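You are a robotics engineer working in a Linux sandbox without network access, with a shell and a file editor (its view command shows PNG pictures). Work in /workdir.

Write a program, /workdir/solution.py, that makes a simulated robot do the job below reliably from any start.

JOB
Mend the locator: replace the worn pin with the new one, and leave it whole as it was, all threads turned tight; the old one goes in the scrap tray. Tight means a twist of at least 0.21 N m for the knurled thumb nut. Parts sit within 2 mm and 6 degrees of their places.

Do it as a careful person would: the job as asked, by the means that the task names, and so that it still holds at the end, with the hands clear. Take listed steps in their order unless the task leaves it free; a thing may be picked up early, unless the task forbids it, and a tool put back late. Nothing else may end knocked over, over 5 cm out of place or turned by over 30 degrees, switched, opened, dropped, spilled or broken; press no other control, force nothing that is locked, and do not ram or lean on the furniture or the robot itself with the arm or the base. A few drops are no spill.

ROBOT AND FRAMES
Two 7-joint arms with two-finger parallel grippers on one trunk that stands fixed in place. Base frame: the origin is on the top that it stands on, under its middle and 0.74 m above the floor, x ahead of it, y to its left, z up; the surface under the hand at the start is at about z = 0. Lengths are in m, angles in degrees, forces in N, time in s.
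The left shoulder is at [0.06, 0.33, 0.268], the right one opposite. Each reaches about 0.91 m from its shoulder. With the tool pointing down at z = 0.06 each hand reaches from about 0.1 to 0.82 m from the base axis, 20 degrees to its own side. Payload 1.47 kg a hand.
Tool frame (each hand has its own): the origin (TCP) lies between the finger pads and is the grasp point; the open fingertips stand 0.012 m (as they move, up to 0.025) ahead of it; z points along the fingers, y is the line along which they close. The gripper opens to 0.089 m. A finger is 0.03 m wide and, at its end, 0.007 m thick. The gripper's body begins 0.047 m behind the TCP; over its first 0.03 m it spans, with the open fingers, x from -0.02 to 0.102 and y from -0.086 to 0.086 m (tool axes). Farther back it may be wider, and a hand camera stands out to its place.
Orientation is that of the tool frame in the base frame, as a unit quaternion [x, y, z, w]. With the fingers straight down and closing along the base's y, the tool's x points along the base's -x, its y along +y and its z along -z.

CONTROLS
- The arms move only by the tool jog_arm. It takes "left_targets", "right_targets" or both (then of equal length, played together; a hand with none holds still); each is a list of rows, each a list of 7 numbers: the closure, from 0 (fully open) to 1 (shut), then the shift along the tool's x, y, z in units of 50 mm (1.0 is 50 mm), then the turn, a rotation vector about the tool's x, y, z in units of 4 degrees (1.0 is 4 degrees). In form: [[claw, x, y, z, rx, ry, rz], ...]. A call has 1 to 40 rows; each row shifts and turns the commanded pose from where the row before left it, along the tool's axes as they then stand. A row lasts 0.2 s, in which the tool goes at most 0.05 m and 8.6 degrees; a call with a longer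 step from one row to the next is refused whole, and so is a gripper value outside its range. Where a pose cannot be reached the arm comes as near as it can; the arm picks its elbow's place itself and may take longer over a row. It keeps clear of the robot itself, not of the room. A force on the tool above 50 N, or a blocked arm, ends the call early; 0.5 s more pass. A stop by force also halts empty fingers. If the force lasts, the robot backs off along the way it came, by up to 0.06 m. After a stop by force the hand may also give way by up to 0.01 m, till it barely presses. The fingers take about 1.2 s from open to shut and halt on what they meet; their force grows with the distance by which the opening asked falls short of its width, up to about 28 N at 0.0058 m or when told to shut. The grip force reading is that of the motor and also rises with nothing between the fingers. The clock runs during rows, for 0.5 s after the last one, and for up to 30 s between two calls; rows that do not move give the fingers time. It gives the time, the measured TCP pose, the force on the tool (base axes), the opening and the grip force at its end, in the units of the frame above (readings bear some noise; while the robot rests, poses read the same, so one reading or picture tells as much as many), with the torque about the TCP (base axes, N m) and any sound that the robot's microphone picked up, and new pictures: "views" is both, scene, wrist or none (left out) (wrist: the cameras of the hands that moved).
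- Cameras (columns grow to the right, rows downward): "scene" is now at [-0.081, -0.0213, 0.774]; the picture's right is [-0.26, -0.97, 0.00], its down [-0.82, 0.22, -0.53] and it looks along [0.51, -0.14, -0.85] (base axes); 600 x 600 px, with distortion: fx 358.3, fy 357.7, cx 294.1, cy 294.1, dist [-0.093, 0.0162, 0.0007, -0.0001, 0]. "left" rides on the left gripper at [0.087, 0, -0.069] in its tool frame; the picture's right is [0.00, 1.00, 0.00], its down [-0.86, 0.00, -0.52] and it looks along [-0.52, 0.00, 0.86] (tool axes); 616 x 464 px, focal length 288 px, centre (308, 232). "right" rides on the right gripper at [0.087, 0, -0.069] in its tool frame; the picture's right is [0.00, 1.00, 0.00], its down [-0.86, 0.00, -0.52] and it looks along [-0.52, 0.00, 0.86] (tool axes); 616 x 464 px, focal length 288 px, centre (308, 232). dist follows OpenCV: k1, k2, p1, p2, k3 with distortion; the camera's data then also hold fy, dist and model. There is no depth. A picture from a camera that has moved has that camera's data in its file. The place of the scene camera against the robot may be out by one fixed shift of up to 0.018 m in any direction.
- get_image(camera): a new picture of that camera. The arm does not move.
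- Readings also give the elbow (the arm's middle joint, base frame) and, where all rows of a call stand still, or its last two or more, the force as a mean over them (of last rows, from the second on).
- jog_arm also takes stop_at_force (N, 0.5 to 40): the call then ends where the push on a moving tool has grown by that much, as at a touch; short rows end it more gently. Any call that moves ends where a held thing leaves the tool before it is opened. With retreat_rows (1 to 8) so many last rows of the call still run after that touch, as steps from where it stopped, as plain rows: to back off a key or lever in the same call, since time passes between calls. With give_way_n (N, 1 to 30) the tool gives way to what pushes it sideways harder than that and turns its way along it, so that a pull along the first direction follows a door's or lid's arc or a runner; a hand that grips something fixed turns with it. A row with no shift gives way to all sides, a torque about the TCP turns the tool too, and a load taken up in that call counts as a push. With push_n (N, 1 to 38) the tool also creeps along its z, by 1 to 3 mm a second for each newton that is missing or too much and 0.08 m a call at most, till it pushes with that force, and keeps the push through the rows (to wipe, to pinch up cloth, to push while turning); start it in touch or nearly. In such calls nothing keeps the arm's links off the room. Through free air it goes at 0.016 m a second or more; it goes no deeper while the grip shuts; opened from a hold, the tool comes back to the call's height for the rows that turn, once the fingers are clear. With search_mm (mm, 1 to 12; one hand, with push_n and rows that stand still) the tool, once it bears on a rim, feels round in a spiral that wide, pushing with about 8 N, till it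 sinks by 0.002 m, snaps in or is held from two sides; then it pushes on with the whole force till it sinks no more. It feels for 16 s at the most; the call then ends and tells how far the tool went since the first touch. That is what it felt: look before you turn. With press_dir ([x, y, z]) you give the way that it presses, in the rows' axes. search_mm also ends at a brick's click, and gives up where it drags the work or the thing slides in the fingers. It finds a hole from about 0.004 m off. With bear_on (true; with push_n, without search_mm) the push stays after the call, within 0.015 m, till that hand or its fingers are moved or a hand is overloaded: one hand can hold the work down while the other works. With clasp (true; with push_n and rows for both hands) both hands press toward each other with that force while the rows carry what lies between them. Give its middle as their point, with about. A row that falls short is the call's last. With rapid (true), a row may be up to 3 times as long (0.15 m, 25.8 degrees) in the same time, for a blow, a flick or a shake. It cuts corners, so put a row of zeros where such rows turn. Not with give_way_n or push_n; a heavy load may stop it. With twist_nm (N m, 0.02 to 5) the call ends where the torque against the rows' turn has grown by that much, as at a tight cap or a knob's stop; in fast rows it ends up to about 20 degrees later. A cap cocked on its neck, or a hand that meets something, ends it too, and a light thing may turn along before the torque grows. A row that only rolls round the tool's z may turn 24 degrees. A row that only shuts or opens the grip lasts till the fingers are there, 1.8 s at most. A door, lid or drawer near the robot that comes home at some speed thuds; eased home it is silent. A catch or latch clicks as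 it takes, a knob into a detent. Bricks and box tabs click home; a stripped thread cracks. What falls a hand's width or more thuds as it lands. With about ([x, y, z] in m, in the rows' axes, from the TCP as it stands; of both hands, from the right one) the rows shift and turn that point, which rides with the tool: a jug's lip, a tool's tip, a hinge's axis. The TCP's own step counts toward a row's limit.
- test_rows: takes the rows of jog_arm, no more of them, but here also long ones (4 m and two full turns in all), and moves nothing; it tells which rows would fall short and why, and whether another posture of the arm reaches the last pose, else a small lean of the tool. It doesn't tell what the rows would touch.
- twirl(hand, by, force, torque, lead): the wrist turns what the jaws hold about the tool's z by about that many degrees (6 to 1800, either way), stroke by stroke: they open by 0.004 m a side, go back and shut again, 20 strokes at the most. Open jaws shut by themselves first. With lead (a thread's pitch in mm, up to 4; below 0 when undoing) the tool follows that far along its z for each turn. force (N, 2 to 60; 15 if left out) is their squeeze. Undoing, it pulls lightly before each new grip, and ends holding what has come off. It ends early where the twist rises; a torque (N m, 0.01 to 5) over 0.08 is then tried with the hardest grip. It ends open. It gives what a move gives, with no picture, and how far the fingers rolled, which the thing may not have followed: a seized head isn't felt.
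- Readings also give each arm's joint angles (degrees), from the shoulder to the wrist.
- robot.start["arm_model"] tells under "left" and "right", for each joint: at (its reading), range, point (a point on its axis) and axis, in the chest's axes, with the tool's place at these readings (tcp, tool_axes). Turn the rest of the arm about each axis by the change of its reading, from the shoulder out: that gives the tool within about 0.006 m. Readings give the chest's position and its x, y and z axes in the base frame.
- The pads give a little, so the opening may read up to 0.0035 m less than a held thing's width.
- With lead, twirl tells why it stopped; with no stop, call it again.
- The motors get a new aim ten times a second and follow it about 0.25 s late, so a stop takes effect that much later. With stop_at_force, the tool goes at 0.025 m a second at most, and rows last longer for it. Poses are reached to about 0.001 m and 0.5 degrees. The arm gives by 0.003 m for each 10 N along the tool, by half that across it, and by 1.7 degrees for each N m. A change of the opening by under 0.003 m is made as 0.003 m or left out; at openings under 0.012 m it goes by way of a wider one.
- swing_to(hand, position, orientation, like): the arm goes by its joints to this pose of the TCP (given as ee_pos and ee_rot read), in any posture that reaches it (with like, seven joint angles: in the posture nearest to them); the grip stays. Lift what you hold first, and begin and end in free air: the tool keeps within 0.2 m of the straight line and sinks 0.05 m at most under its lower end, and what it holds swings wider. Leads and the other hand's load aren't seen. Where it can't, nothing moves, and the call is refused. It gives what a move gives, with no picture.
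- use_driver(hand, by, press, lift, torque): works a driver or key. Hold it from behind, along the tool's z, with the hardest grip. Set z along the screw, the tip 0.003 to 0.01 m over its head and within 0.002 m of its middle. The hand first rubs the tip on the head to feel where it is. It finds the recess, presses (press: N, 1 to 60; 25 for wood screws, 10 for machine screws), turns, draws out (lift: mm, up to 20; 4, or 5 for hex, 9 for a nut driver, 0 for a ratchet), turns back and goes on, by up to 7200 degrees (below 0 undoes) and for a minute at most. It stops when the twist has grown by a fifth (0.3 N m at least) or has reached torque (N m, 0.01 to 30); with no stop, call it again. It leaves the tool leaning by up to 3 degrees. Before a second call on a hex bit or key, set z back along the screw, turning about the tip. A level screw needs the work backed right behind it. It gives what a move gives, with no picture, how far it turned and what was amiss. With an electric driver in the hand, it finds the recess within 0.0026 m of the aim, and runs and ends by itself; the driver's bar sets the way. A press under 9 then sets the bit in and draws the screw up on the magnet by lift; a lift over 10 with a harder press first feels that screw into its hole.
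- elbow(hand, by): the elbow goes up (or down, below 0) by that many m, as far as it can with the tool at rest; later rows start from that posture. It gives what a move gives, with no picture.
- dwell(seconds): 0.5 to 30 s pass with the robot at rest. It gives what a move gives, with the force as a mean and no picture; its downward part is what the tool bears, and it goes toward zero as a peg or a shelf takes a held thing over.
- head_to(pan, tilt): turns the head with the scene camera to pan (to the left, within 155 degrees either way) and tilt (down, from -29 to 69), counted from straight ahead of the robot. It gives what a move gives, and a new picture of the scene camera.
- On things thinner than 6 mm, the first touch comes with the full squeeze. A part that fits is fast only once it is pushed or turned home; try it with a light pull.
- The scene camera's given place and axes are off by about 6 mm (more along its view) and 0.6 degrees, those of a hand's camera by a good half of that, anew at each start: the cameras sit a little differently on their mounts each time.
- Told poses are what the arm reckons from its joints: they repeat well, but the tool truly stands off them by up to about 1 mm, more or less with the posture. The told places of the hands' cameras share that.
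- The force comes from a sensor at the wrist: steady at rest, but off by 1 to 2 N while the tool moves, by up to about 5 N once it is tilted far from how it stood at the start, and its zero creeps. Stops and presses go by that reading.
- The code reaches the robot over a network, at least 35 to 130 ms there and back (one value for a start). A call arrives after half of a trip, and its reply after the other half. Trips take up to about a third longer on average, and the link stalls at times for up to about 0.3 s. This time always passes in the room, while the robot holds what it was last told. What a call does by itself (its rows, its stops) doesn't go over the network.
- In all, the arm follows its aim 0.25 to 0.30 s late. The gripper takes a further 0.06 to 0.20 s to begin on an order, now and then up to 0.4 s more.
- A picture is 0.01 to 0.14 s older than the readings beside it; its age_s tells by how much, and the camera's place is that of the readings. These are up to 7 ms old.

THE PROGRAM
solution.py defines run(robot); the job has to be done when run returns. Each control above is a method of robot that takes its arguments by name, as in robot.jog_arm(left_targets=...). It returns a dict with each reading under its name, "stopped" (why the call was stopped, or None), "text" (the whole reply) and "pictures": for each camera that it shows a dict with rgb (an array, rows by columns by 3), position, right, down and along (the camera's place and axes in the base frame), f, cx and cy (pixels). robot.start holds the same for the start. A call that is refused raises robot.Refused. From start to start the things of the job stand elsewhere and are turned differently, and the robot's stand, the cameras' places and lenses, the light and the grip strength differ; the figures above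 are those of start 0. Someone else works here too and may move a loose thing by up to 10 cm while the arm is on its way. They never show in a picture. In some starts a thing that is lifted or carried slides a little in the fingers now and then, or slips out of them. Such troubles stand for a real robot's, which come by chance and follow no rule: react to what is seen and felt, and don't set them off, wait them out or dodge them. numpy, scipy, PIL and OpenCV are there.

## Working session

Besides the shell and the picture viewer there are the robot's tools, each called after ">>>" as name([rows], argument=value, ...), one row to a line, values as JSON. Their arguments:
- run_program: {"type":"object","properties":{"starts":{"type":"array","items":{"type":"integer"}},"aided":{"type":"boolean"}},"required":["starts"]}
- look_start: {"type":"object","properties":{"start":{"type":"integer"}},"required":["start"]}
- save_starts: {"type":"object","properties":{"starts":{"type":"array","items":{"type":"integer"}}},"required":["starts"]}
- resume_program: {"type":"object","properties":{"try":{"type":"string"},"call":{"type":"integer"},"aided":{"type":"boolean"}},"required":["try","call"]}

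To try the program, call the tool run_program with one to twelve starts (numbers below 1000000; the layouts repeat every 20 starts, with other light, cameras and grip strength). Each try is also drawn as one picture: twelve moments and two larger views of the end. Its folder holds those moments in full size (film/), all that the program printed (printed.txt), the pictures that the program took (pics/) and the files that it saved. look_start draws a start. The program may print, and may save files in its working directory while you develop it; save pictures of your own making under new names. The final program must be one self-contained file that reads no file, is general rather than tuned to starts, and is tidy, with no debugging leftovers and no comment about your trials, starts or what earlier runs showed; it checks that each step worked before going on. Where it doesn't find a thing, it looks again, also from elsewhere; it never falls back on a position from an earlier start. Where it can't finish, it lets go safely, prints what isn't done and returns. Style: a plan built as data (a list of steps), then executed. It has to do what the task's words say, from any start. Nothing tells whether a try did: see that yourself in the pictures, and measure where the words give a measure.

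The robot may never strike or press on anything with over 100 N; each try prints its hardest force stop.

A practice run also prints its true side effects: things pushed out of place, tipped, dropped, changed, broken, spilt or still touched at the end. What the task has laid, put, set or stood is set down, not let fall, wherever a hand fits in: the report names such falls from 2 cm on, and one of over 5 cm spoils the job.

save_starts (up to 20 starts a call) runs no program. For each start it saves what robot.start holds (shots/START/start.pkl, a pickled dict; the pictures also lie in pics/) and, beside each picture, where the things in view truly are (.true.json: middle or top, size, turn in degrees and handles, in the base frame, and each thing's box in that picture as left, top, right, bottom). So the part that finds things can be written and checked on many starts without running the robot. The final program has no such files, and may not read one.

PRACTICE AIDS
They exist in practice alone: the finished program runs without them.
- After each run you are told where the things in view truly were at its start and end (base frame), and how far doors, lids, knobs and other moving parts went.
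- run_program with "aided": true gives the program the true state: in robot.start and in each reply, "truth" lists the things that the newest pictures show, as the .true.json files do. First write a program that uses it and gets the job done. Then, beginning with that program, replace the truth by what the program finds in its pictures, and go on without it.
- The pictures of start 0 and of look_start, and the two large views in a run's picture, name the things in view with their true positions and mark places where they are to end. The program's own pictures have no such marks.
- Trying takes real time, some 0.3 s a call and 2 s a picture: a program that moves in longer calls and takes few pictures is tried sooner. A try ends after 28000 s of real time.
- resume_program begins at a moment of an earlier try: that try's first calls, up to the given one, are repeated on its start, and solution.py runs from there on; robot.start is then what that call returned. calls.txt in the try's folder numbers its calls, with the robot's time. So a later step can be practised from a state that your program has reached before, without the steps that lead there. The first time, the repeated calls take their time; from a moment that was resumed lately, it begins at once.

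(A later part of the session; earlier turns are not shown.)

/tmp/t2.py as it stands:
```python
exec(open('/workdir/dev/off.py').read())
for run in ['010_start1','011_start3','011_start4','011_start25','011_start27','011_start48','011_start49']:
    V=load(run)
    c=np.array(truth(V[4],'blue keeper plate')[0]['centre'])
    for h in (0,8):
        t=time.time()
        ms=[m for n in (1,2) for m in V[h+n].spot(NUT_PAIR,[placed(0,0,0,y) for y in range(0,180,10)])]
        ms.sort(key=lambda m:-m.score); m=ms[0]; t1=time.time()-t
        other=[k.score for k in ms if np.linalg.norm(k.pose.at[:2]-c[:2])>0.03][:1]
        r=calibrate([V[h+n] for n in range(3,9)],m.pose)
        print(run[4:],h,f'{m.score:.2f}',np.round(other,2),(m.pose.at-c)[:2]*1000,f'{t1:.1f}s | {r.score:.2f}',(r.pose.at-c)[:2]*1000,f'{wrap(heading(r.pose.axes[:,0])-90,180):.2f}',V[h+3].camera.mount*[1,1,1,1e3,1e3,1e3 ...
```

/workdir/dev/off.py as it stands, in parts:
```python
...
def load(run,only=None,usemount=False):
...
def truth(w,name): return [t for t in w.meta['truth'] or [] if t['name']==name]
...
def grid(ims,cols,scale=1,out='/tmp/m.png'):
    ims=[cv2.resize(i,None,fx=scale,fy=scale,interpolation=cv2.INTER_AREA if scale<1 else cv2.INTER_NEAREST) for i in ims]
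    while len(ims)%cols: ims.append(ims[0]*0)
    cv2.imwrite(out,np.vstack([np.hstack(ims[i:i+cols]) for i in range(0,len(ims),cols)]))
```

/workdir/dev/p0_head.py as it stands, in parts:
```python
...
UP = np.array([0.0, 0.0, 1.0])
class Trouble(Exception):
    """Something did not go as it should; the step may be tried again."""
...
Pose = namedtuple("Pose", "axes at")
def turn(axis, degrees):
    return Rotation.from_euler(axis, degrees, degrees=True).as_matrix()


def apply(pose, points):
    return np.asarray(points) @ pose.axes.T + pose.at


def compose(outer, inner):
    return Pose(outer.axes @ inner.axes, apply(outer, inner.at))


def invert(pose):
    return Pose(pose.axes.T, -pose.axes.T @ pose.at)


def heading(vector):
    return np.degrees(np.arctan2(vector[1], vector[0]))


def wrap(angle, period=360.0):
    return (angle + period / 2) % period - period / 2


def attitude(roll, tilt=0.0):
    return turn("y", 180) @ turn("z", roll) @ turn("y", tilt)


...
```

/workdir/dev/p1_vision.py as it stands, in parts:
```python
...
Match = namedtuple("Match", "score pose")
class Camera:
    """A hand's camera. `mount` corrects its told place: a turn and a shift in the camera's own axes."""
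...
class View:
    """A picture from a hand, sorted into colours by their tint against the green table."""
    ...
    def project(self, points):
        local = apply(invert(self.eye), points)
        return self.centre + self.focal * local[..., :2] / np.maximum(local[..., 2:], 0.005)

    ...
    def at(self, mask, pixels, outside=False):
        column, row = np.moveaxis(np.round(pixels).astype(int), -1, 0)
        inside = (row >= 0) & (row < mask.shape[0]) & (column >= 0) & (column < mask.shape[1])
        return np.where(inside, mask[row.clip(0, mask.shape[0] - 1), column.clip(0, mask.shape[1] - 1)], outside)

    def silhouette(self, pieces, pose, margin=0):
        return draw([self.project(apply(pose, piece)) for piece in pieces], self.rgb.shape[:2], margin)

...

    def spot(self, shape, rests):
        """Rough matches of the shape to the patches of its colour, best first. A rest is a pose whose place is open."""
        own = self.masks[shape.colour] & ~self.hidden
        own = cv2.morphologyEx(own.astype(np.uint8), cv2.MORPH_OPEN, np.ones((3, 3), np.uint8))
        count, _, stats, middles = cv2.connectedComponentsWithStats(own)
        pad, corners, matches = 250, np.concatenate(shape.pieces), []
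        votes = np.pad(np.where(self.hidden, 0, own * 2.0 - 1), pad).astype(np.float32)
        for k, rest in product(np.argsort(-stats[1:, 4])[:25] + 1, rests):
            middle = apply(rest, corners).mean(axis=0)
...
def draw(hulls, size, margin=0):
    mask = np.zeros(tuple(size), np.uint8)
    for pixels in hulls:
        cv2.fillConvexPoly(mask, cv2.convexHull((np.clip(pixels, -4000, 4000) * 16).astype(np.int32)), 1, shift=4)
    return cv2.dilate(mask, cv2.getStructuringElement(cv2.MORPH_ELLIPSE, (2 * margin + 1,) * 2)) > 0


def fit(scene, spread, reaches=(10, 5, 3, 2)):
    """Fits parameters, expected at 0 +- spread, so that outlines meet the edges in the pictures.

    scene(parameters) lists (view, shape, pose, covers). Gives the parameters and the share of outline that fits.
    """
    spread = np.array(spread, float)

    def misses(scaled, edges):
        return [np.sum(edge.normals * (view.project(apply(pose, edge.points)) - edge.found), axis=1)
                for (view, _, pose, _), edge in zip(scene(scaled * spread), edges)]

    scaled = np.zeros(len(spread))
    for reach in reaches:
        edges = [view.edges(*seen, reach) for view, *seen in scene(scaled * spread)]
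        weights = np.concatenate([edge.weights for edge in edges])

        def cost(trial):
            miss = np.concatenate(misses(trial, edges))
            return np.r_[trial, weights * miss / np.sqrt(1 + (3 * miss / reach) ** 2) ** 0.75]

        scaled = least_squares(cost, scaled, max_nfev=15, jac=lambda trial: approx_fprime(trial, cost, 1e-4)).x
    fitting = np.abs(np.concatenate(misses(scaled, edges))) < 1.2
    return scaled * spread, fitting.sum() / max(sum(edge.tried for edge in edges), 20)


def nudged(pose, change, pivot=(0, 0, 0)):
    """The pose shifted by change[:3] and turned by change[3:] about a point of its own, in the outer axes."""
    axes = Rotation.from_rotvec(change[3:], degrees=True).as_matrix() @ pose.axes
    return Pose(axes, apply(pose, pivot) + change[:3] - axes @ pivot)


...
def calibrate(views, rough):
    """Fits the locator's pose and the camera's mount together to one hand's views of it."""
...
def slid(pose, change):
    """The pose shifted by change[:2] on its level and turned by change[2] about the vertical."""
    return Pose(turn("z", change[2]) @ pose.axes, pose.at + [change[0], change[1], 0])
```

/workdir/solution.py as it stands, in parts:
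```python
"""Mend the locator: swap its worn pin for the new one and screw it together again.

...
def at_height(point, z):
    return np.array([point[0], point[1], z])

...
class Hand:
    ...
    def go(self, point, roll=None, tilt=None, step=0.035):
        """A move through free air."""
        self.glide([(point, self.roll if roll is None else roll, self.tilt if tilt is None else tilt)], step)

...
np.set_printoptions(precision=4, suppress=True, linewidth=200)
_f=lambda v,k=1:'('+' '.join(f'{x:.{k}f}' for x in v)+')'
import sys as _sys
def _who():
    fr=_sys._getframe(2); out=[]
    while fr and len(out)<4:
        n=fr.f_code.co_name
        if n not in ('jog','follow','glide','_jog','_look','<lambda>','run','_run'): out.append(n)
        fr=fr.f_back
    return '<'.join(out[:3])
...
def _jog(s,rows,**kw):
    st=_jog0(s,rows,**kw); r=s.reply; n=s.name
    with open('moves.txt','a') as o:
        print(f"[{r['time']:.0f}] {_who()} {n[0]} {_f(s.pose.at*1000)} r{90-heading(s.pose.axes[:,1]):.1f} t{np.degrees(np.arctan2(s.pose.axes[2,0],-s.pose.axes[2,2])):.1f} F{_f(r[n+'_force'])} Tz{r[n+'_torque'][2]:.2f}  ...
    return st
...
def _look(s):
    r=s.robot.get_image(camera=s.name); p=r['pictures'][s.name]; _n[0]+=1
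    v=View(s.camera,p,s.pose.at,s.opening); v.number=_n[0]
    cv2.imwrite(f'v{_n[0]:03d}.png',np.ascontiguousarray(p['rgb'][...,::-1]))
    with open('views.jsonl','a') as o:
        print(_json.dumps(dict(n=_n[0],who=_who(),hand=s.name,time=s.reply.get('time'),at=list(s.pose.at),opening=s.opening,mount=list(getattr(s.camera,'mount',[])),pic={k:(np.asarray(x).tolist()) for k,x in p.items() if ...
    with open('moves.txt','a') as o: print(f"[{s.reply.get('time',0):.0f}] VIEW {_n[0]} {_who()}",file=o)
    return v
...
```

View /tmp/m.png

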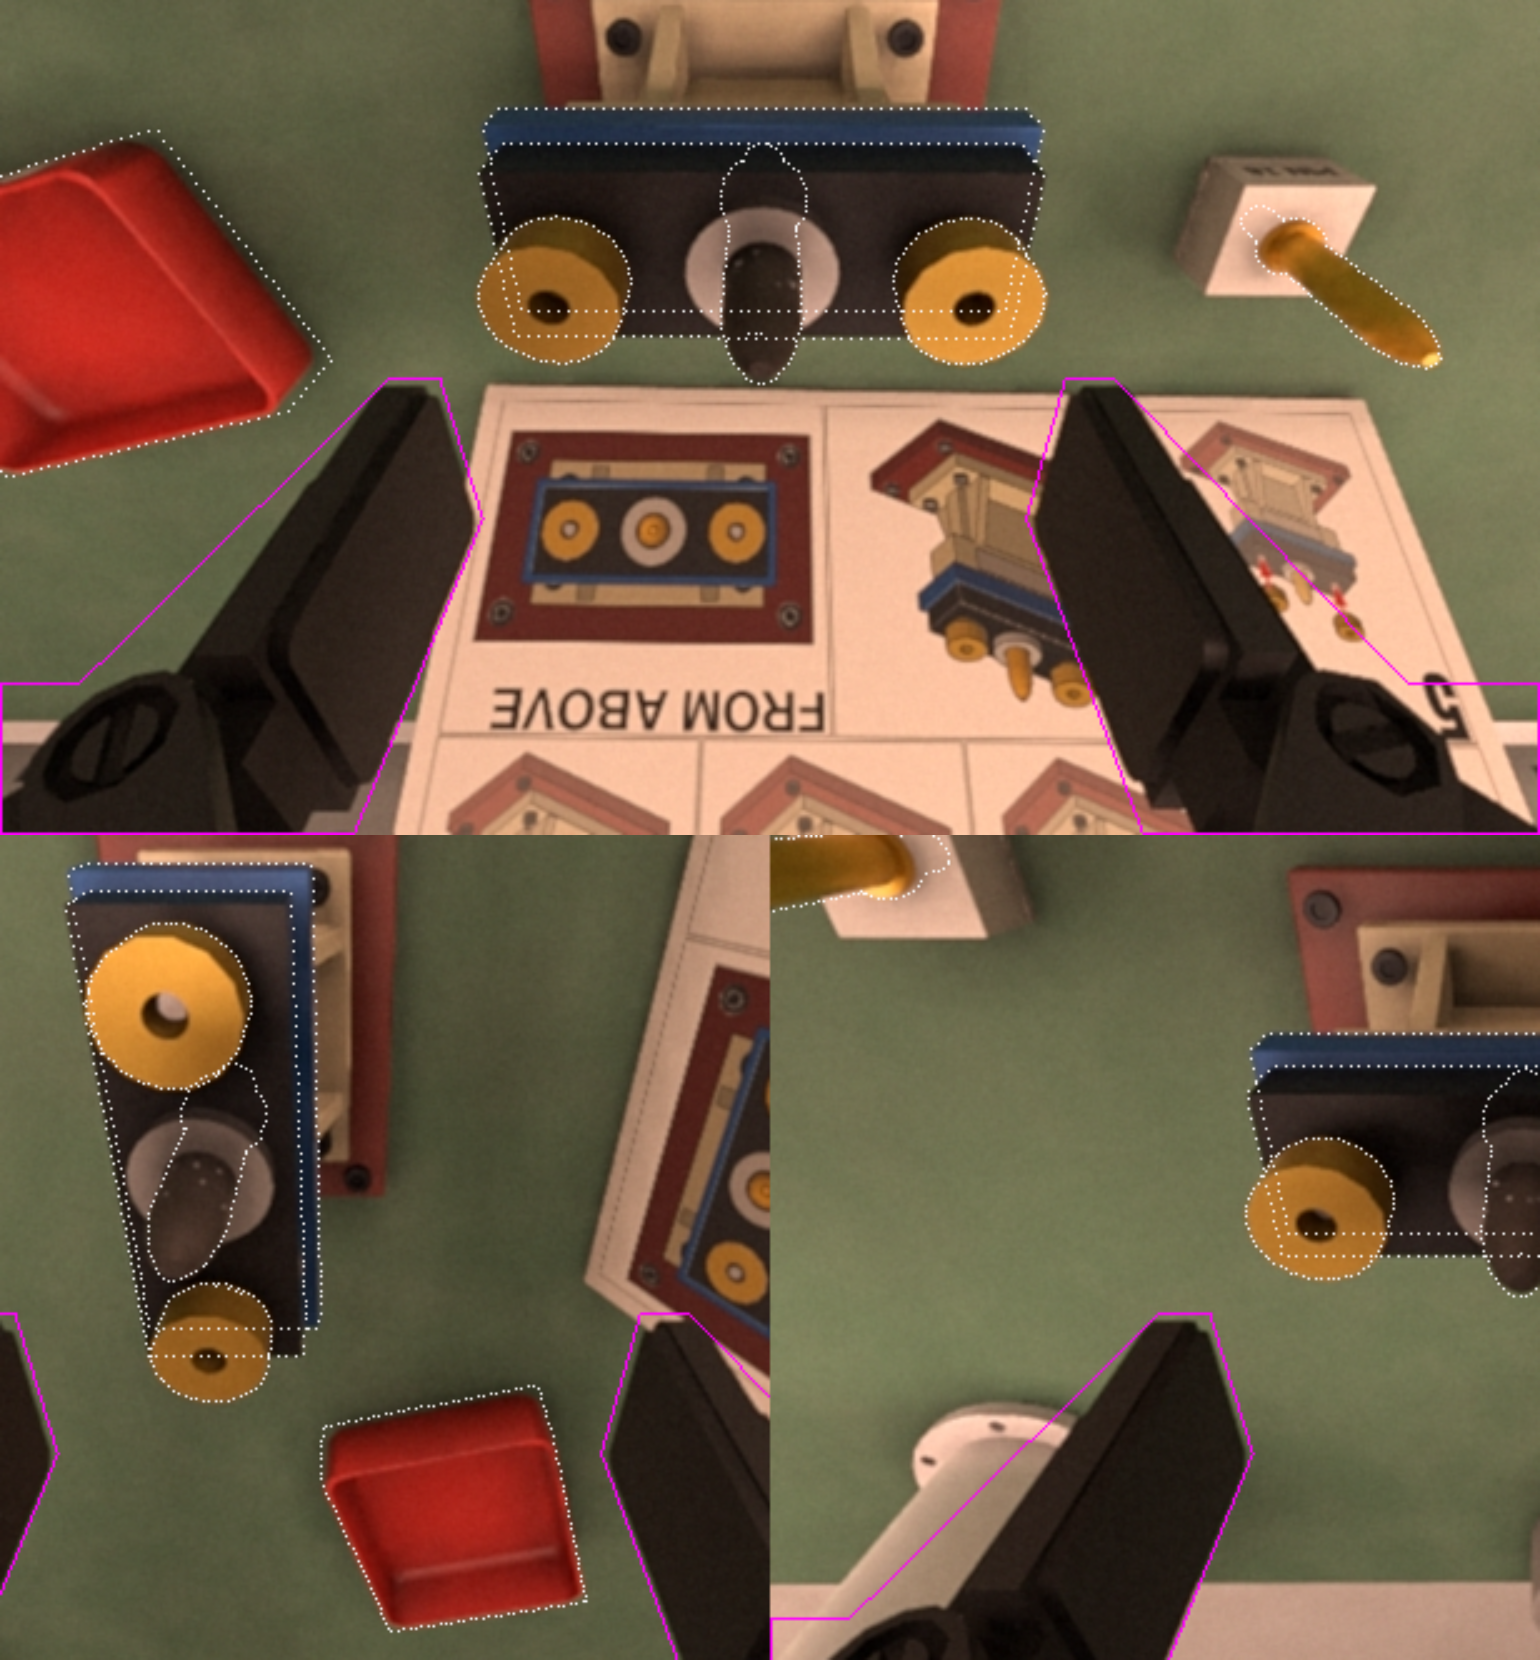

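```bash
cd /workdir && cat > dev/p1_shapes.py <<'E'


# ---------------------------------------------------------------- the things of the job

# A shape is a colour and convex pieces, in a frame with its origin under the middle and x along its length.
Shape = namedtuple("Shape", "colour pieces")


def box(length, width, bottom, top):
    return np.array(list(product((-length / 2, length / 2), (-width / 2, width / 2), (bottom, top))))


def drum(*rings):
    """A round piece from rings (radius, height)."""
    around = np.linspace(0, 2 * np.pi, 24, endpoint=False)
    return np.array([(r * np.cos(a), r * np.sin(a), z) for r, z in rings for a in around])


def placed(x, y, z, yaw=0.0):
    return Pose(turn("z", yaw), np.array([x, y, z], float))


STUD, STUD_TOP, POST_TOP, PIN_TOP = 0.042, 0.142, 0.104, 0.169
PITCH, THREAD_START = 0.00125, 0.1396
TRAY_FLOOR, HOLDER_FLOOR = 0.004, 0.008

NUT = Shape("brass", [drum((0.014, 0.006), (0.014, 0.018)), drum((0.008, 0), (0.008, 0.006))])
PLATE = Shape("blue", [box(0.124, 0.050, 0, 0.012)])
BLOCK = Shape("dark", [box(0.116, 0.042, 0, 0.016), drum((0.0155, 0.016), (0.0155, 0.022))])
PIN_PIECES = [drum((0.008, 0.025), (0.008, 0.075), (0.006, 0.084), (0.003, 0.090)),
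              drum((0.011, 0.020), (0.011, 0.025)), drum((0.006, 0), (0.006, 0.020))]
NEW_PIN, WORN_PIN = Shape("brass", PIN_PIECES), Shape("dark", PIN_PIECES)
TRAY = Shape("red", [np.r_[box(0.150, 0.108, 0.03, 0.035), box(0.138, 0.120, 0.03, 0.035), box(0.138, 0.108, 0, 0)]])
TRAY_INSIDE = box(0.132, 0.102, 0, TRAY_FLOOR)
HOLDER = drum((0.032, 0), (0.032, 0.028))
FIXTURE = [box(0.150, 0.100, 0, 0.014), box(0.112, 0.070, 0, 0.030), box(0.110, 0.034, 0, POST_TOP)] + [
    drum((0.004, POST_TOP), (0.004, STUD_TOP)) + [x, 0, 0] for x in (-STUD, STUD)]
ROBOT = [drum((0.055, 0), (0.055, 0.6)), box(0.15, 0.07, 0, 0.16)] + [
    drum((0.07, 0), (0.07, 0.36)) + [0.06, y, 0] for y in (-0.33, 0.33)]

NUT_SEATS = [placed(-STUD, 0, 0.132), placed(STUD, 0, 0.132)]
BLOCK_SEAT, PLATE_SEAT, PIN_SEAT = placed(0, 0, 0.116), placed(0, 0, POST_TOP), placed(0, 0, 0.079)
NUT_PAIR = Shape("brass", [apply(seat, NUT.pieces[0]) for seat in NUT_SEATS])


class Part:
    """A loose part: jaws `width` apart hold it at `hold` over its foot, their tips `depth` beyond that.

    `pose` is where it was last seen or left. While `hand` holds it, `grip` is its pose in the tool frame.
    """

    def __init__(self, name, shape, seat, width, hold, depth):
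        self.name, self.shape, self.seat = name, shape, seat
        self.width, self.hold, self.depth = width, np.array([0, 0, hold]), depth
        self.corners = np.concatenate(shape.pieces)
        self.is_bar, self.is_pin, self.is_nut = shape in (PLATE, BLOCK), shape.pieces is PIN_PIECES, shape is NUT
        self.pose = self.hand = self.grip = None
        self.seated, self.lost, self.bad_grasps = True, False, []

    def rests(self, level):
        """The poses in which it can come to rest on a level, but for their place; upright ones first."""
        leans = [(0, 15), (180, 15), (90, 15)] if self.is_bar else [(0, 360), (180, 360), (90, 15)]
        if self.is_pin:
            leans = [(0, 360), (93.3, 12)]
        for lean, step in leans:
            for yaw in range(0, 180 if self.is_bar and lean != 90 else 360, step):
                axes = turn("z", yaw) @ turn("y", lean)
                yield Pose(axes, UP * (level - (self.corners @ axes.T)[:, 2].min()))
E
sed -i 's/shape in (PLATE, BLOCK), shape.pieces is PIN_PIECES, shape is NUT/width > 0.04, shape.pieces is PIN_PIECES, shape is NUT/' dev/p1_shapes.py
cat > dev/p2_hand.py <<'E'


# ---------------------------------------------------------------- hands

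FULL_OPENING = 0.0888
Stance = namedtuple("Stance", "at roll tilt")


def pose_of(stance):
    return Pose(attitude(stance.roll, stance.tilt), np.asarray(stance.at, float))


def raised(stance, by):
    return stance._replace(at=stance.at + by * UP)


def fingertip(opening):
    """How far the fingertips stand ahead of the TCP."""
    return np.interp(opening, [0.0, 0.022, 0.036, 0.049, 0.062, 0.089],
                     [0.0246, 0.0254, 0.0246, 0.0232, 0.0208, 0.0122])


def finger_pieces(opening):
    """The two fingers and their links, as pieces of eight corners in the tool frame."""
    tip, inner = fingertip(opening), opening / 2
    blade = [(x, inner + y, tip + z) for x in (-0.015, 0.015)
             for y, z in ((0, 0), (0.007, 0), (0, -0.05), (0.012, -0.05))]
    link = [(x, y, z) for x in (-0.02, 0.02) for y, z in
            ((inner + 0.002, tip - 0.045), (inner + 0.028, tip - 0.045), (0.02, -0.07), (inner + 0.04, -0.07))]
    return [np.array(piece) * [1, side, 1] for piece in (blade, link) for side in (1, -1)]


def filled(piece, spacing):
    """Points all through a piece of eight corners."""
    points = piece.reshape(2, 2, 2, 3)
    for axis in range(3):
        first, last = np.split(points, 2, axis)
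        shares = np.linspace(0, 1, 2 + int(np.linalg.norm(last - first, axis=-1).max() / spacing))
        points = np.concatenate([first + share * (last - first) for share in shares], axis)
    return points.reshape(-1, 3)


GRIPPER_BODY = np.concatenate([filled(piece, 0.012) for piece in (
    box(0.054, 0.186, -0.09, -0.045), box(0.09, 0.08, -0.12, -0.043) + [0.063, 0, 0], box(0.1, 0.12, -0.25, -0.078))])


def gripper_cloud(*openings):
    fingers = [filled(piece, 0.006) for opening in openings for piece in finger_pieces(opening)]
    return np.concatenate(fingers + [GRIPPER_BODY])


class Hand:
    """One arm with its gripper and camera. `aim` is the pose that the arm was last told to hold."""

    def __init__(self, robot, name):
        self.robot, self.name, self.reply = robot, name, robot.start
        self.side = 1 if name == "right" else -1
        self.shoulder = np.array(robot.start["arm_model"][name]["point"][0][:2])
        self.camera, self.locator, self.part, self.parked = Camera(), None, None, False
        self.closure = max(0.0, 1 - self.opening / FULL_OPENING)
        self.roll = self.roll_at(self.pose.at, self.reading("joint angles")[6])
        self.adopt_pose()

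    def reading(self, what):
        return np.array(self.reply[f"{self.name}_{what}"])

    @property
    def pose(self):
        return Pose(Rotation.from_quat(self.reading("ee_rot")).as_matrix(), self.reading("ee_pos"))

    @property
    def stance(self):
        return Stance(self.aim.at, self.roll, self.tilt)

    @property
    def opening(self):
        return float(self.reading("grip_width"))

    def adopt_pose(self):
        self.aim = self.pose
        self.roll += wrap(90 - heading(self.aim.axes[:, 1]) - self.roll)
        self.tilt = np.degrees(np.arctan2(self.aim.axes[2, 0], -self.aim.axes[2, 2]))

    def reach(self, point):
        return np.linalg.norm(np.asarray(point)[..., :2] - self.shoulder, axis=-1)

    def roll_at(self, point, wrist):
        """The roll at which the last joint reads about `wrist` with the tool over this point."""
        return self.side * (wrist + 180) - heading(point[:2] - self.shoulder)

    def rolls_like(self, roll, point, period):
        """The rolls that equal this one within the period and that the wrist can take, easiest first."""
        middle, easy = self.roll_at(point, 0), self.roll_at(point, -70)
        rolls = np.arange(middle - 155 + (roll - middle + 155) % period, middle + 155, period)
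        return sorted(rolls, key=lambda candidate: abs(candidate - easy))

    def rows(self, stances, step, swing):
        """Rows from the aim through the stances, each of at most `step` and `swing`."""
        rows, last, start = [], self.aim, np.hstack(self.stance)
        for end in map(np.hstack, stances):
            span = end - start
            count = int(np.ceil(max(np.linalg.norm(span[:3]) / step, np.linalg.norm(span[3:]) / swing, 0.5)))
            for state in np.linspace(start, end, count + 1)[1:]:
                pose = Pose(attitude(*state[3:]), state[:3])
                change = compose(invert(last), pose)
                twist = Rotation.from_matrix(change.axes).as_rotvec(degrees=True)
                rows.append([float(v) for v in (self.closure, *change.at / 0.05, *twist / 4)])
                last = pose
            start = end
        return rows

    def can_follow(self, stances):
        try:
            reply = self.robot.test_rows(**{f"{self.name}_targets": self.rows(stances, 0.15, 45)})
        except self.robot.Refused:
            return False
        return "every row is in reach" in reply["text"]

    def jog(self, rows, **options):
        """Plays rows; tells why they were stopped, if they were."""
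        for k in range(0, len(rows), 40):
            self.reply = self.robot.jog_arm(**{f"{self.name}_targets": rows[k:k + 40]}, **options)
            if self.reply["stopped"]:
                self.adopt_pose()
                if "left the tool" in self.reply["stopped"]:
                    raise Trouble(f"the {self.name} hand lost what it held")
                return self.reply["stopped"]
        return None

    def follow(self, stances, step, **options):
        stopped = self.jog(self.rows(stances, step, 7.5), **options)
        if not stopped:
            self.aim, self.roll, self.tilt = pose_of(stances[-1]), stances[-1].roll, stances[-1].tilt
        return stopped

    def glide(self, *stances, step=0.036):
        """A move through free air."""
        stopped = self.follow(stances, step)
        if stopped:
            raise Trouble(f"the {self.name} arm was stopped ({stopped})")
        if np.linalg.norm(self.pose.at - self.aim.at) > 0.012:
            self.adopt_pose()
            raise Trouble(f"the {self.name} arm fell short of its aim")

    def settle(self, stance, within=0.0005):
        """Goes to a stance in free air and corrects what the arm's friction leaves over."""
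        self.glide(stance, step=0.02)
        for _ in range(3):
            lean = Rotation.from_matrix(self.aim.axes.T @ self.pose.axes).as_rotvec(degrees=True)
            miss = self.pose.at - stance.at
            if np.abs(miss).max() <= within and np.abs(lean).max() <= 0.4:
                break
            share = 0.7 if np.abs(miss).max() < 0.0012 else 1.0
            self.aim = Pose(self.aim.axes @ Rotation.from_rotvec(share * lean, degrees=True).as_matrix(),
                            self.aim.at + share * miss)
            self.glide(stance)

    def feel(self, rise, force, step=0.004):
        """Moves slowly straight up or down; True if it met something on the way."""
        return bool(self.follow([raised(self.stance, rise)], step, stop_at_force=force))

    def twist(self, degrees, sink=0.0, **options):
        """Rolls about the tool's own axis while sinking along it; tells why it was stopped, if it was."""
        count = max(1, int(np.ceil(abs(degrees) / 22)))
        row = [float(v) for v in (self.closure, 0, 0, sink / count / 0.05, 0, 0, degrees / count / 4)]
        roll, self.roll = self.roll, self.roll + degrees / 2
        stopped = self.jog([row] * count, **options)
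        if not stopped:
            self.aim, self.roll = compose(self.aim, placed(0, 0, sink, degrees)), roll + degrees
        return stopped

    def open_to(self, opening):
        closure = float(np.clip(1 - opening / FULL_OPENING, 0, 1))
        if closure != self.closure:
            self.closure = closure
            self.jog([[closure, 0, 0, 0, 0, 0, 0]])

    def look(self):
        picture = self.robot.get_image(camera=self.name)["pictures"][self.name]
        return View(self.camera, picture, self.pose.at, self.opening)
E
cat > dev/p3_chart.py <<'E'


# ---------------------------------------------------------------- the chart of the bench

class Chart:
    """Heights over the bench. Space counts as free where a picture has shown the table through it."""

    CORNER, CELL, SIZE = np.array([-0.15, -0.75]), 0.005, (200, 300)
    LEVELS = np.arange(0, 0.27, 0.02)

    def __init__(self):
        self.cells = self.CORNER + (np.moveaxis(np.indices(self.SIZE), 0, -1) + 0.5) * self.CELL
        coarse = self.cells[::2, ::2] + self.CELL / 2
        self.voxels = np.stack([np.dstack([coarse, np.full(coarse.shape[:2], z)]) for z in self.LEVELS])
        self.clear()

    def clear(self):
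        self.unseen = np.ones(self.voxels.shape[:3], bool)

    def carve(self, view):
        table = cv2.morphologyEx(view.masks["green"].astype(np.uint8), cv2.MORPH_CLOSE, np.ones((3, 3), np.uint8))
        table = cv2.erode(table, cv2.getStructuringElement(cv2.MORPH_ELLIPSE, (13, 13))) > 0
        self.unseen[self.unseen] = ~view.at(table, view.project(self.voxels[self.unseen]))

    def carved_heights(self):
        """How high unseen space reaches; only what could stand on the table counts."""
        heights, solid = np.zeros(self.unseen.shape[1:]), self.unseen[0]
        for z, unseen in zip(self.LEVELS, self.unseen):
            solid = unseen & ndimage.binary_dilation(solid)
            heights[solid] = z + 0.02
        return np.kron(heights, np.ones((2, 2)))

    def footprint(self, points, margin=0.0):
        return draw([(points[:, 1::-1] - self.CORNER[::-1]) / self.CELL - 0.5], self.SIZE, round(margin / self.CELL))

    def lookup(self, heights, points):
        index = np.clip(((points[..., :2] - self.CORNER) / self.CELL).astype(int), 0, np.array(self.SIZE) - 1)
        return heights[index[..., 0], index[..., 1]]

    def headroom(self, heights, cloud, stance):
        """The least height of the tool's points over what is under them."""
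        points = apply(pose_of(stance), cloud)
        return np.min(points[:, 2] - self.lookup(heights, points))
E
python - <<'E'
s=open('/workdir/dev/p1_vision.py').read()
s=s.replace('''    def spot(self, shape, rests):''','''    def overlap(self, shape, pose):
        """From 0 to 1: how well the shape's colour fills the shape there, and no more than that."""
        body = self.silhouette(shape.pieces, pose)
        rim = self.silhouette(shape.pieces, pose, 6) & ~body & ~self.hidden
        body &= ~self.hidden
        own = self.masks[shape.colour]
        return own[body].mean() * (1 - 0.5 * own[rim].mean()) if body.any() and rim.any() else 0.0

    def spot(self, shape, rests):''')
s=s.replace('''        weights = np.concatenate([edge.weights for edge in edges])
''','''        weights = np.concatenate([edge.weights * np.sqrt(20 / max(edge.tried, 60)) for edge in edges])
''')
open('/workdir/dev/p1_vision.py','w').write(s)
E
python /tmp/t2.py | cut -c1-150
cat > /tmp/t4.py <<'E'
exec(open('/workdir/dev/off.py').read())
ims=[]
for run in ['010_start1','011_start3','011_start4','011_start48']:
    V=load(run); c=np.array(truth(V[4],'blue keeper plate')[0]['centre'])
    for h in (0,8): r=calibrate([V[h+n] for n in range(3,9)],placed(c[0],c[1],0,90))
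    ch=Chart(); t=time.time()
    for w in V.values(): ch.carve(w)
    H=ch.carved_heights(); print(time.time()-t)
    im=cv2.applyColorMap((H/.28*255).astype(np.uint8),cv2.COLORMAP_JET)
    for v in V.values():
        for t in truth(v,'leaflet'):
            m=ch.footprint(apply(placed(*t['centre'][:2],0,t['yaw']),box(.42,.193,0,1))); 
            cv2.drawContours(im,cv2.findContours(m.astype(np.uint8),cv2.RETR_LIST,cv2.CHAIN_APPROX_NONE)[0],-1,(255,255,255),1)
    ims.append(im[::-1,::-1].copy())
grid(ims,2,2)
E
python /tmp/t4.py
```

```text
start1 0 0.96 [0.5] [ 4.33 -0.3 ] 0.2s | 0.95 [0.51 0.4 ] 0.05 [ 0.22  0.19  0.21  0.91 -1.67  6.77] 0.3s
start1 8 0.97 [0.55] [ 0.59 -2.95] 0.1s | 0.93 [0.08 0.22] 0.04 [ 0.22  0.14 -0.05  2.13  2.23  4.47] 0.3s
start3 0 0.96 [0.59] [-1.08  0.43] 0.2s | 0.89 [0.39 1.33] -0.16 [ 0.77 -0.38  0.25  3.49  4.92 -0.68] 0.4s
start3 8 0.95 [0.57] [6.26 1.11] 0.1s | 0.95 [0.31 0.04] -0.10 [ 0.06 -0.05  0.16  0.75 -4.95 -1.33] 0.4s
start4 0 0.98 [0.53] [-0.26 -2.02] 0.1s | 0.94 [-0.58  0.98] -0.31 [-0.18 -0.23  0.38  2.09 -0.65  1.78] 0.4s
start4 8 0.95 [0.57] [-2.38 -1.09] 0.2s | 0.94 [0.56 0.24] -0.25 [ 0.14 -0.03 -0.07 -1.74  4.59 -4.55] 0.3s
start25 0 0.77 [0.62] [ 2.66 -2.47] 0.2s | 0.94 [-0.18  0.17] 0.10 [ 0.11  0.07  0.02  0.47 -0.7   7.61] 0.4s
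start25 8 0.93 [0.61] [3.05 2.01] 0.1s | 0.95 [ 0.01 -0.22] -0.08 [ 0.14 -0.16  0.09 -1.4  -2.28 -3.84] 0.4s
start27 0 0.90 [0.53] [2.15 9.39] 0.2s | 0.94 [0.16 0.46] -0.05 [-0.01 -0.61  0.32  1.45 -2.61 -7.02] 0.4s
start27 8 0.97 [0.55] [-3.02 -3.3 ] 0.2s | 0.92 [0.17 0.24] 0.14 [-0.07 -0.04 -0.12  3.85  3.05 -0.32] 0.4s
start48 0 0.98 [0.51] [ 2.67 -2.67] 0.1s | 0.94 [-0.14  0.09] -0.10 [ 0.65 -0.09  0.03  1.58 -0.6   1.14] 0.4s
start48 8 0.95 [0.58] [-2.37 -1.43] 0.2s | 0.95 [ 0.   -0.14] 0.06 [ 0.02 -0.26  0.22  1.28  2.66 -3.2 ] 0.3s
start49 0 0.80 [0.44] [-1.06  1.37] 0.2s | 0.93 [ 0.05 -0.01] 0.06 [ 0.02 -0.06  0.01 -1.02  0.1  -2.31] 0.3s
start49 8 0.93 [0.51] [1.99 1.83] 0.1s | 0.90 [ 0.12 -0.25] -0.13 [ 0.64 -0.    0.35 -1.73  1.91 -0.87] 0.5s
0.1696608066558838
0.12961316108703613
0.14221549034118652
0.15888214111328125
```

View /tmp/m.png

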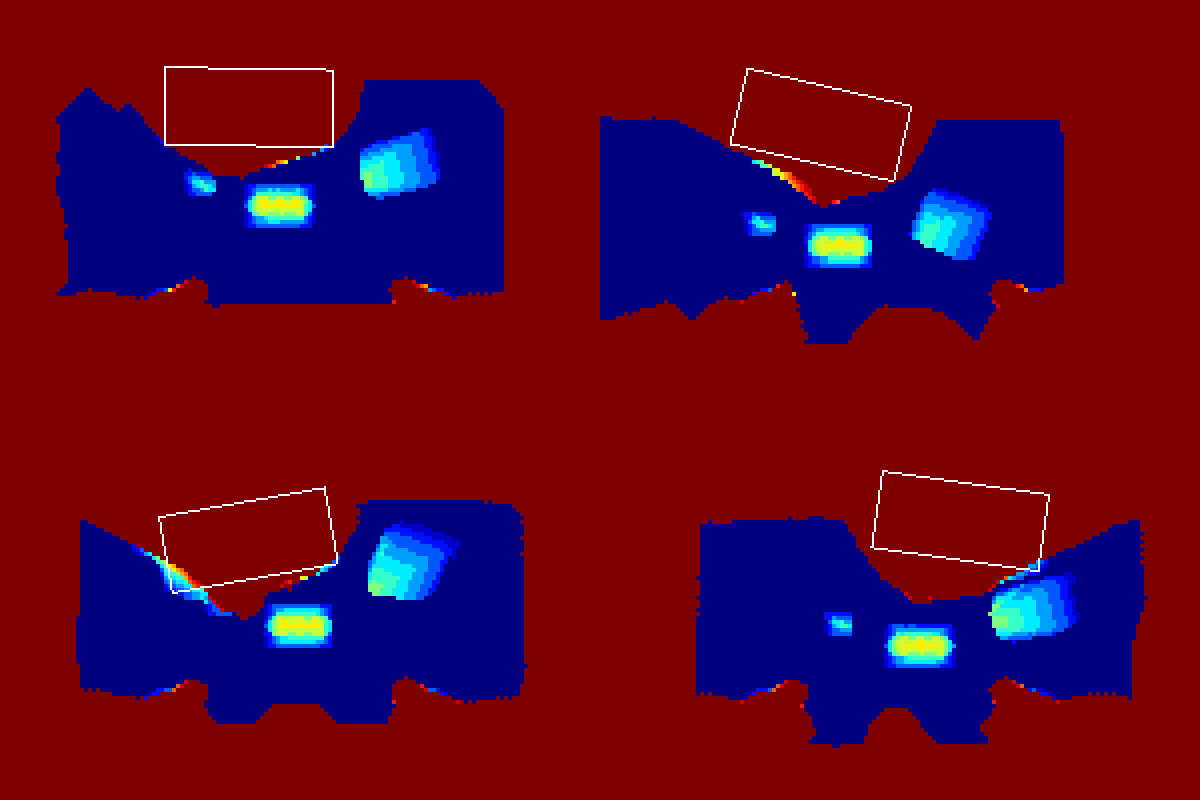

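```bash
cd /workdir && python - <<'E'
s=open('dev/p3_chart.py').read()
s=s.replace('''        """How high unseen space reaches; only what could stand on the table counts."""
        heights, solid = np.zeros(self.unseen.shape[1:]), self.unseen[0]
''','''        """How high unseen space reaches. Only what could stand on the table counts; beside it is a low ledge."""
        heights, solid = np.where(self.unseen[0], 0.02, 0.0), self.unseen[0].copy()
        rows, columns = np.nonzero(~solid)
        if len(rows):
            solid[:rows.min() + 2] = solid[:, :columns.min() + 3] = solid[:, columns.max() - 2:] = False
''')
open('dev/p3_chart.py','w').write(s)
E
cat > dev/p4_job.py <<'E'


# ---------------------------------------------------------------- the job

SURVEY_STATIONS = [(0.46, 0.36, 180), (0.46, 0.04, 180), (0.30, 0.02, 0), (0.30, 0.36, 0)]   # x, y outward, roll
STUDY_STATIONS = [(0.03, 0, 0.27, -130, 0), (0, 0, 0.205, -130, 0), (0, 0.03, 0.21, -40, 0),   # x, y, z, wrist, tilt
                  (0.04, -0.04, 0.25, -40, 20), (0, 0, 0.205, 50, 0), (0.02, 0.03, 0.23, 110, 0)]
GRASP_TILTS = (0, 15, -15, 30, -30, -45, 45, 60)
TABLE_TILTS = (-33, 63)
PECKS = [(0, 0)] + [(r * np.cos(a), r * np.sin(a)) for r, n in ((0.0013, 6), (0.0026, 12))
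                    for a in np.arange(n) * 2 * np.pi / n]
STROKE, STROKE_Z, STROKE_OPENING = 280, 0.1655, 0.035
TIGHT, FIRM = 0.21, 0.33


class Job:
    """What is known about the bench, and the skills that the plan is made of."""

    def __init__(self, robot):
        self.hands = [Hand(robot, "right"), Hand(robot, "left")]
        self.chart = Chart()
        self.locator = self.tray = self.holder = None
        self.parts = {part.name: part for part in (
            Part("first nut", NUT, NUT_SEATS[0], 0.028, 0.012, 0.009),
            Part("second nut", NUT, NUT_SEATS[1], 0.028, 0.012, 0.009),
            Part("rest block", BLOCK, BLOCK_SEAT, 0.042, 0.008, 0.0055),
            Part("keeper plate", PLATE, PLATE_SEAT, 0.050, 0.006, 0.004),
            Part("worn pin", WORN_PIN, PIN_SEAT, 0.016, 0.064, 0.012),
            Part("new pin", NEW_PIN, PIN_SEAT, 0.016, 0.060, 0.015))}
        self.parts["new pin"].seated = False

    # ------------------------------------------------------------ getting about

    def heights(self, without=None):
        """The chart, with the things whose places are known drawn in."""
        heights = self.chart.carved_heights()
        resting = [part for part in self.parts.values() if part.pose and not part.hand and not part.lost]
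        fixed = [(pieces, pose) for pieces, pose in
                 ((FIXTURE, self.locator), ([HOLDER], self.holder), (TRAY.pieces, self.tray)) if pose]
        for pieces, pose in fixed:
            heights[self.chart.footprint(apply(pose, pieces[0]), 0.025)] = 0
        loose = [(part.shape.pieces, part.pose) for part in resting if part is not without]
        for pieces, pose in fixed + [(ROBOT, placed(0, 0, 0))] + loose:
            for piece in pieces:
                points = apply(pose, piece)
                heights = np.maximum(heights, self.chart.footprint(points) * points[:, 2].max())
            if pose is self.tray:
                heights[self.chart.footprint(apply(pose, TRAY_INSIDE))] = TRAY_FLOOR
        return heights

    def cloud(self, hand):
        """Points of the gripper and of what it holds, in the tool frame."""
        points = gripper_cloud(hand.opening)
        if hand.part:
            low, high = hand.part.corners.min(axis=0), hand.part.corners.max(axis=0)
            points = np.r_[points, apply(hand.part.grip, filled(np.array(list(product(*zip(low, high)))), 0.008))]
        return points

    def route(self, hand, goal):
        """Stances that lead to the goal: up, across over whatever stands between, and down."""
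        heights, cloud = ndimage.maximum_filter(self.heights(), 5), self.cloud(hand)
        start, end = np.hstack(hand.stance), np.hstack(goal)
        count = int(max(np.linalg.norm((end - start)[:2]) / 0.035, np.linalg.norm((end - start)[3:]) / 15)) + 2
        stances = [Stance(state[:3], *state[3:]) for state in np.linspace(start, end, count)]
        levels = np.array([stance.at[2] for stance in stances])
        need = levels + [0.015 - self.chart.headroom(heights, cloud, stance) for stance in stances]
        need = np.maximum(ndimage.maximum_filter1d(need, 3), levels)
        need = np.minimum(np.maximum.accumulate(need), np.maximum.accumulate(need[::-1])[::-1]).clip(0, 0.42)
        return [stance._replace(at=at_height(stance.at, z)) for stance, z in zip(stances, need)] + [goal]

    def can_get_to(self, hand, goal):
        """Whether the arm reaches the goal from above; a hand at work is first taken out of the way."""
        if hand.reach(goal.at) > 0.78:
            return False
        self.make_way(hand)
        route = self.route(hand, goal)
        return hand.can_follow(route[:-2:max(1, len(route) // 8)] + route[-2:])

    def travel(self, hand, goal):
        self.make_way(hand)
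        hand.parked = False
        hand.glide(*self.route(hand, goal))

    def make_way(self, hand):
        for other in self.hands:
            if other is not hand:
                self.park(other)

    def park(self, hand):
        if not hand.parked:
            spot = np.array([0.28, -0.48 * hand.side, 0.36])
            hand.glide(*self.route(hand, Stance(spot, hand.roll_at(spot, -100), 0)))
            hand.parked = True

    def above(self, hand, stance, gap=0.018):
        """The stance, raised until the tool is that far over everything under it."""
        headroom = self.chart.headroom(ndimage.maximum_filter(self.heights(), 5), self.cloud(hand), stance)
        return raised(stance, max(gap - headroom, 0))

    # ------------------------------------------------------------ finding things

    def look(self, hand):
        view = hand.look()
        self.chart.carve(view)
        return view

    def scan(self, hand):
        """Views of the bench from high up, on this hand's side."""
        for x, y, roll in SURVEY_STATIONS:
            self.travel(hand, Stance(np.array([x, -y * hand.side, 0.38]), roll * hand.side, 0))
            yield self.look(hand)

    def survey(self):
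        """Finds the locator and the tray, and lets each hand measure the locator for itself."""
        self.locator = None
        views = [view for hand in self.hands for view in self.scan(hand)]
        rests = [placed(0, 0, 0, yaw) for yaw in range(0, 180, 10)]
        matches = sorted((match for view in views for match in view.spot(NUT_PAIR, rests)), key=lambda m: -m.score)
        if not matches or matches[0].score < 0.6:
            raise Trouble("the locator was not found")
        self.note_locator(matches[0].pose)
        for hand in self.hands[::-1]:
            views += self.study(hand)
        self.chart.clear()
        for view in views:
            self.chart.carve(view)
        self.note_locator(self.hands[0].locator)
        if not self.note_tray(views):
            raise Trouble("the scrap tray was not found")
        self.note_new_pin(views)

    def note_locator(self, pose):
        self.locator = pose
        for part in self.parts.values():
            if part.seated:
                part.pose = compose(pose, part.seat)

    def study(self, hand):
        """Looks at the locator from several sides, to measure both it and how the camera sits."""
        views = []
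        for x, y, z, wrist, tilt in STUDY_STATIONS:
            roll = hand.roll_at(self.locator.at, wrist)
            self.travel(hand, Stance(at_height(self.locator.at, z) + attitude(roll) @ [x, y, 0], roll, tilt))
            views.append(self.look(hand))
        share, hand.locator = calibrate(views, self.locator)
        if share < 0.65:
            raise Trouble(f"the {hand.name} camera does not see the locator clearly")
        return views

    def note_tray(self, views):
        rests = [placed(0, 0, 0, yaw) for yaw in range(0, 180, 15)]
        matches = [(match, view) for view in views for match in view.spot(TRAY, rests)[:1]]
        if not matches:
            return False
        (score, rough), view = max(matches, key=lambda pair: pair[0].score)
        change, _ = fit(lambda change: [(view, TRAY, slid(rough, change), [])], [0.02, 0.02, 10], (16, 8, 4))
        if score > 0.5:
            self.tray = slid(rough, change)
        return score > 0.5

    def note_new_pin(self, views):
        """The new pin stands in its holder where most views agree on it."""
        pin, rest = self.parts["new pin"], placed(0, 0, HOLDER_FLOOR)
        head = Shape("brass", PIN_PIECES[:2])
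        matches = [match for view in views for match in view.spot(head, [rest])[:2] if match.score > 0.5]
        agreement = [sum(other.score for other in matches if np.linalg.norm(other.pose.at - match.pose.at) < 0.008)
                     for match in matches]
        pin.lost = not matches or max(agreement) < 2
        pin.pose = placed(*self.locator.at) if pin.lost else matches[int(np.argmax(agreement))].pose
        self.holder = None if pin.lost else placed(*pin.pose.at[:2], 0)

    def covers(self, part):
        """What may hide a part that is at rest."""
        return [(Shape("", [HOLDER * [0.3, 0.3, 0.7]]), self.holder)] if part.is_pin and self.holder else []

    def confirm(self, view, part):
        """Measures a part anew near where it is thought to rest; False if it is not there."""
        start = part.pose
        change, share = fit(lambda change: [(view, part.shape, slid(start, change), [])],
                            [0.005, 0.005, 5 if part.is_bar or start.axes[2, 2] ** 2 < 0.5 else 0.01], (12, 6, 3, 2))
        if share < 0.6 or view.overlap(part.shape, slid(start, change)) < 0.6:
            return False
        part.pose = slid(start, change)
        return True

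    def sightings(self, view, part):
        """Rough poses in which the part may lie in this view, best first."""
        heights = self.heights(without=part)
        rests = list(part.rests(0.0)) + ([placed(0, 0, HOLDER_FLOOR)] if part.shape is NEW_PIN else [])
        twins = [other.pose for other in self.parts.values()
                 if other is not part and other.shape is part.shape and not other.hand and not other.lost]
        found = []
        for match in view.spot(part.shape, rests):
            middle = apply(match.pose, part.hold)
            if (match.score > 0.55 and self.chart.lookup(heights, middle) < 0.05
                    and all(np.linalg.norm((middle - apply(pose, part.hold))[:2]) > 0.02 for pose in twins + found)):
                found.append(match.pose)
        return found

    def views_for(self, part):
        """Views of ever more of the bench, beginning where the part was last."""
        hand = min(self.hands, key=lambda hand: abs(hand.reach(part.pose.at) - 0.42) + 0.12 * hand.parked)
        for wrist in (-110, 30):
            stance = Stance(at_height(part.pose.at, 0.27), hand.roll_at(part.pose.at, wrist), 0)
            if self.can_get_to(hand, self.above(hand, stance)):
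                self.travel(hand, self.above(hand, stance))
                yield self.look(hand)
        for hand in self.hands:
            yield from self.scan(hand)

    def search(self, part):
        """Looks for a part until it is found and measured."""
        part.lost, part.seated, part.bad_grasps, tried = True, False, [], []
        for view in self.views_for(part):
            for rough in self.sightings(view, part)[:2]:
                if all(np.linalg.norm(rough.at - pose.at) > 0.02 for pose in tried):
                    tried.append(rough)
                    if self.examine(part, apply(rough, part.corners).mean(axis=0)):
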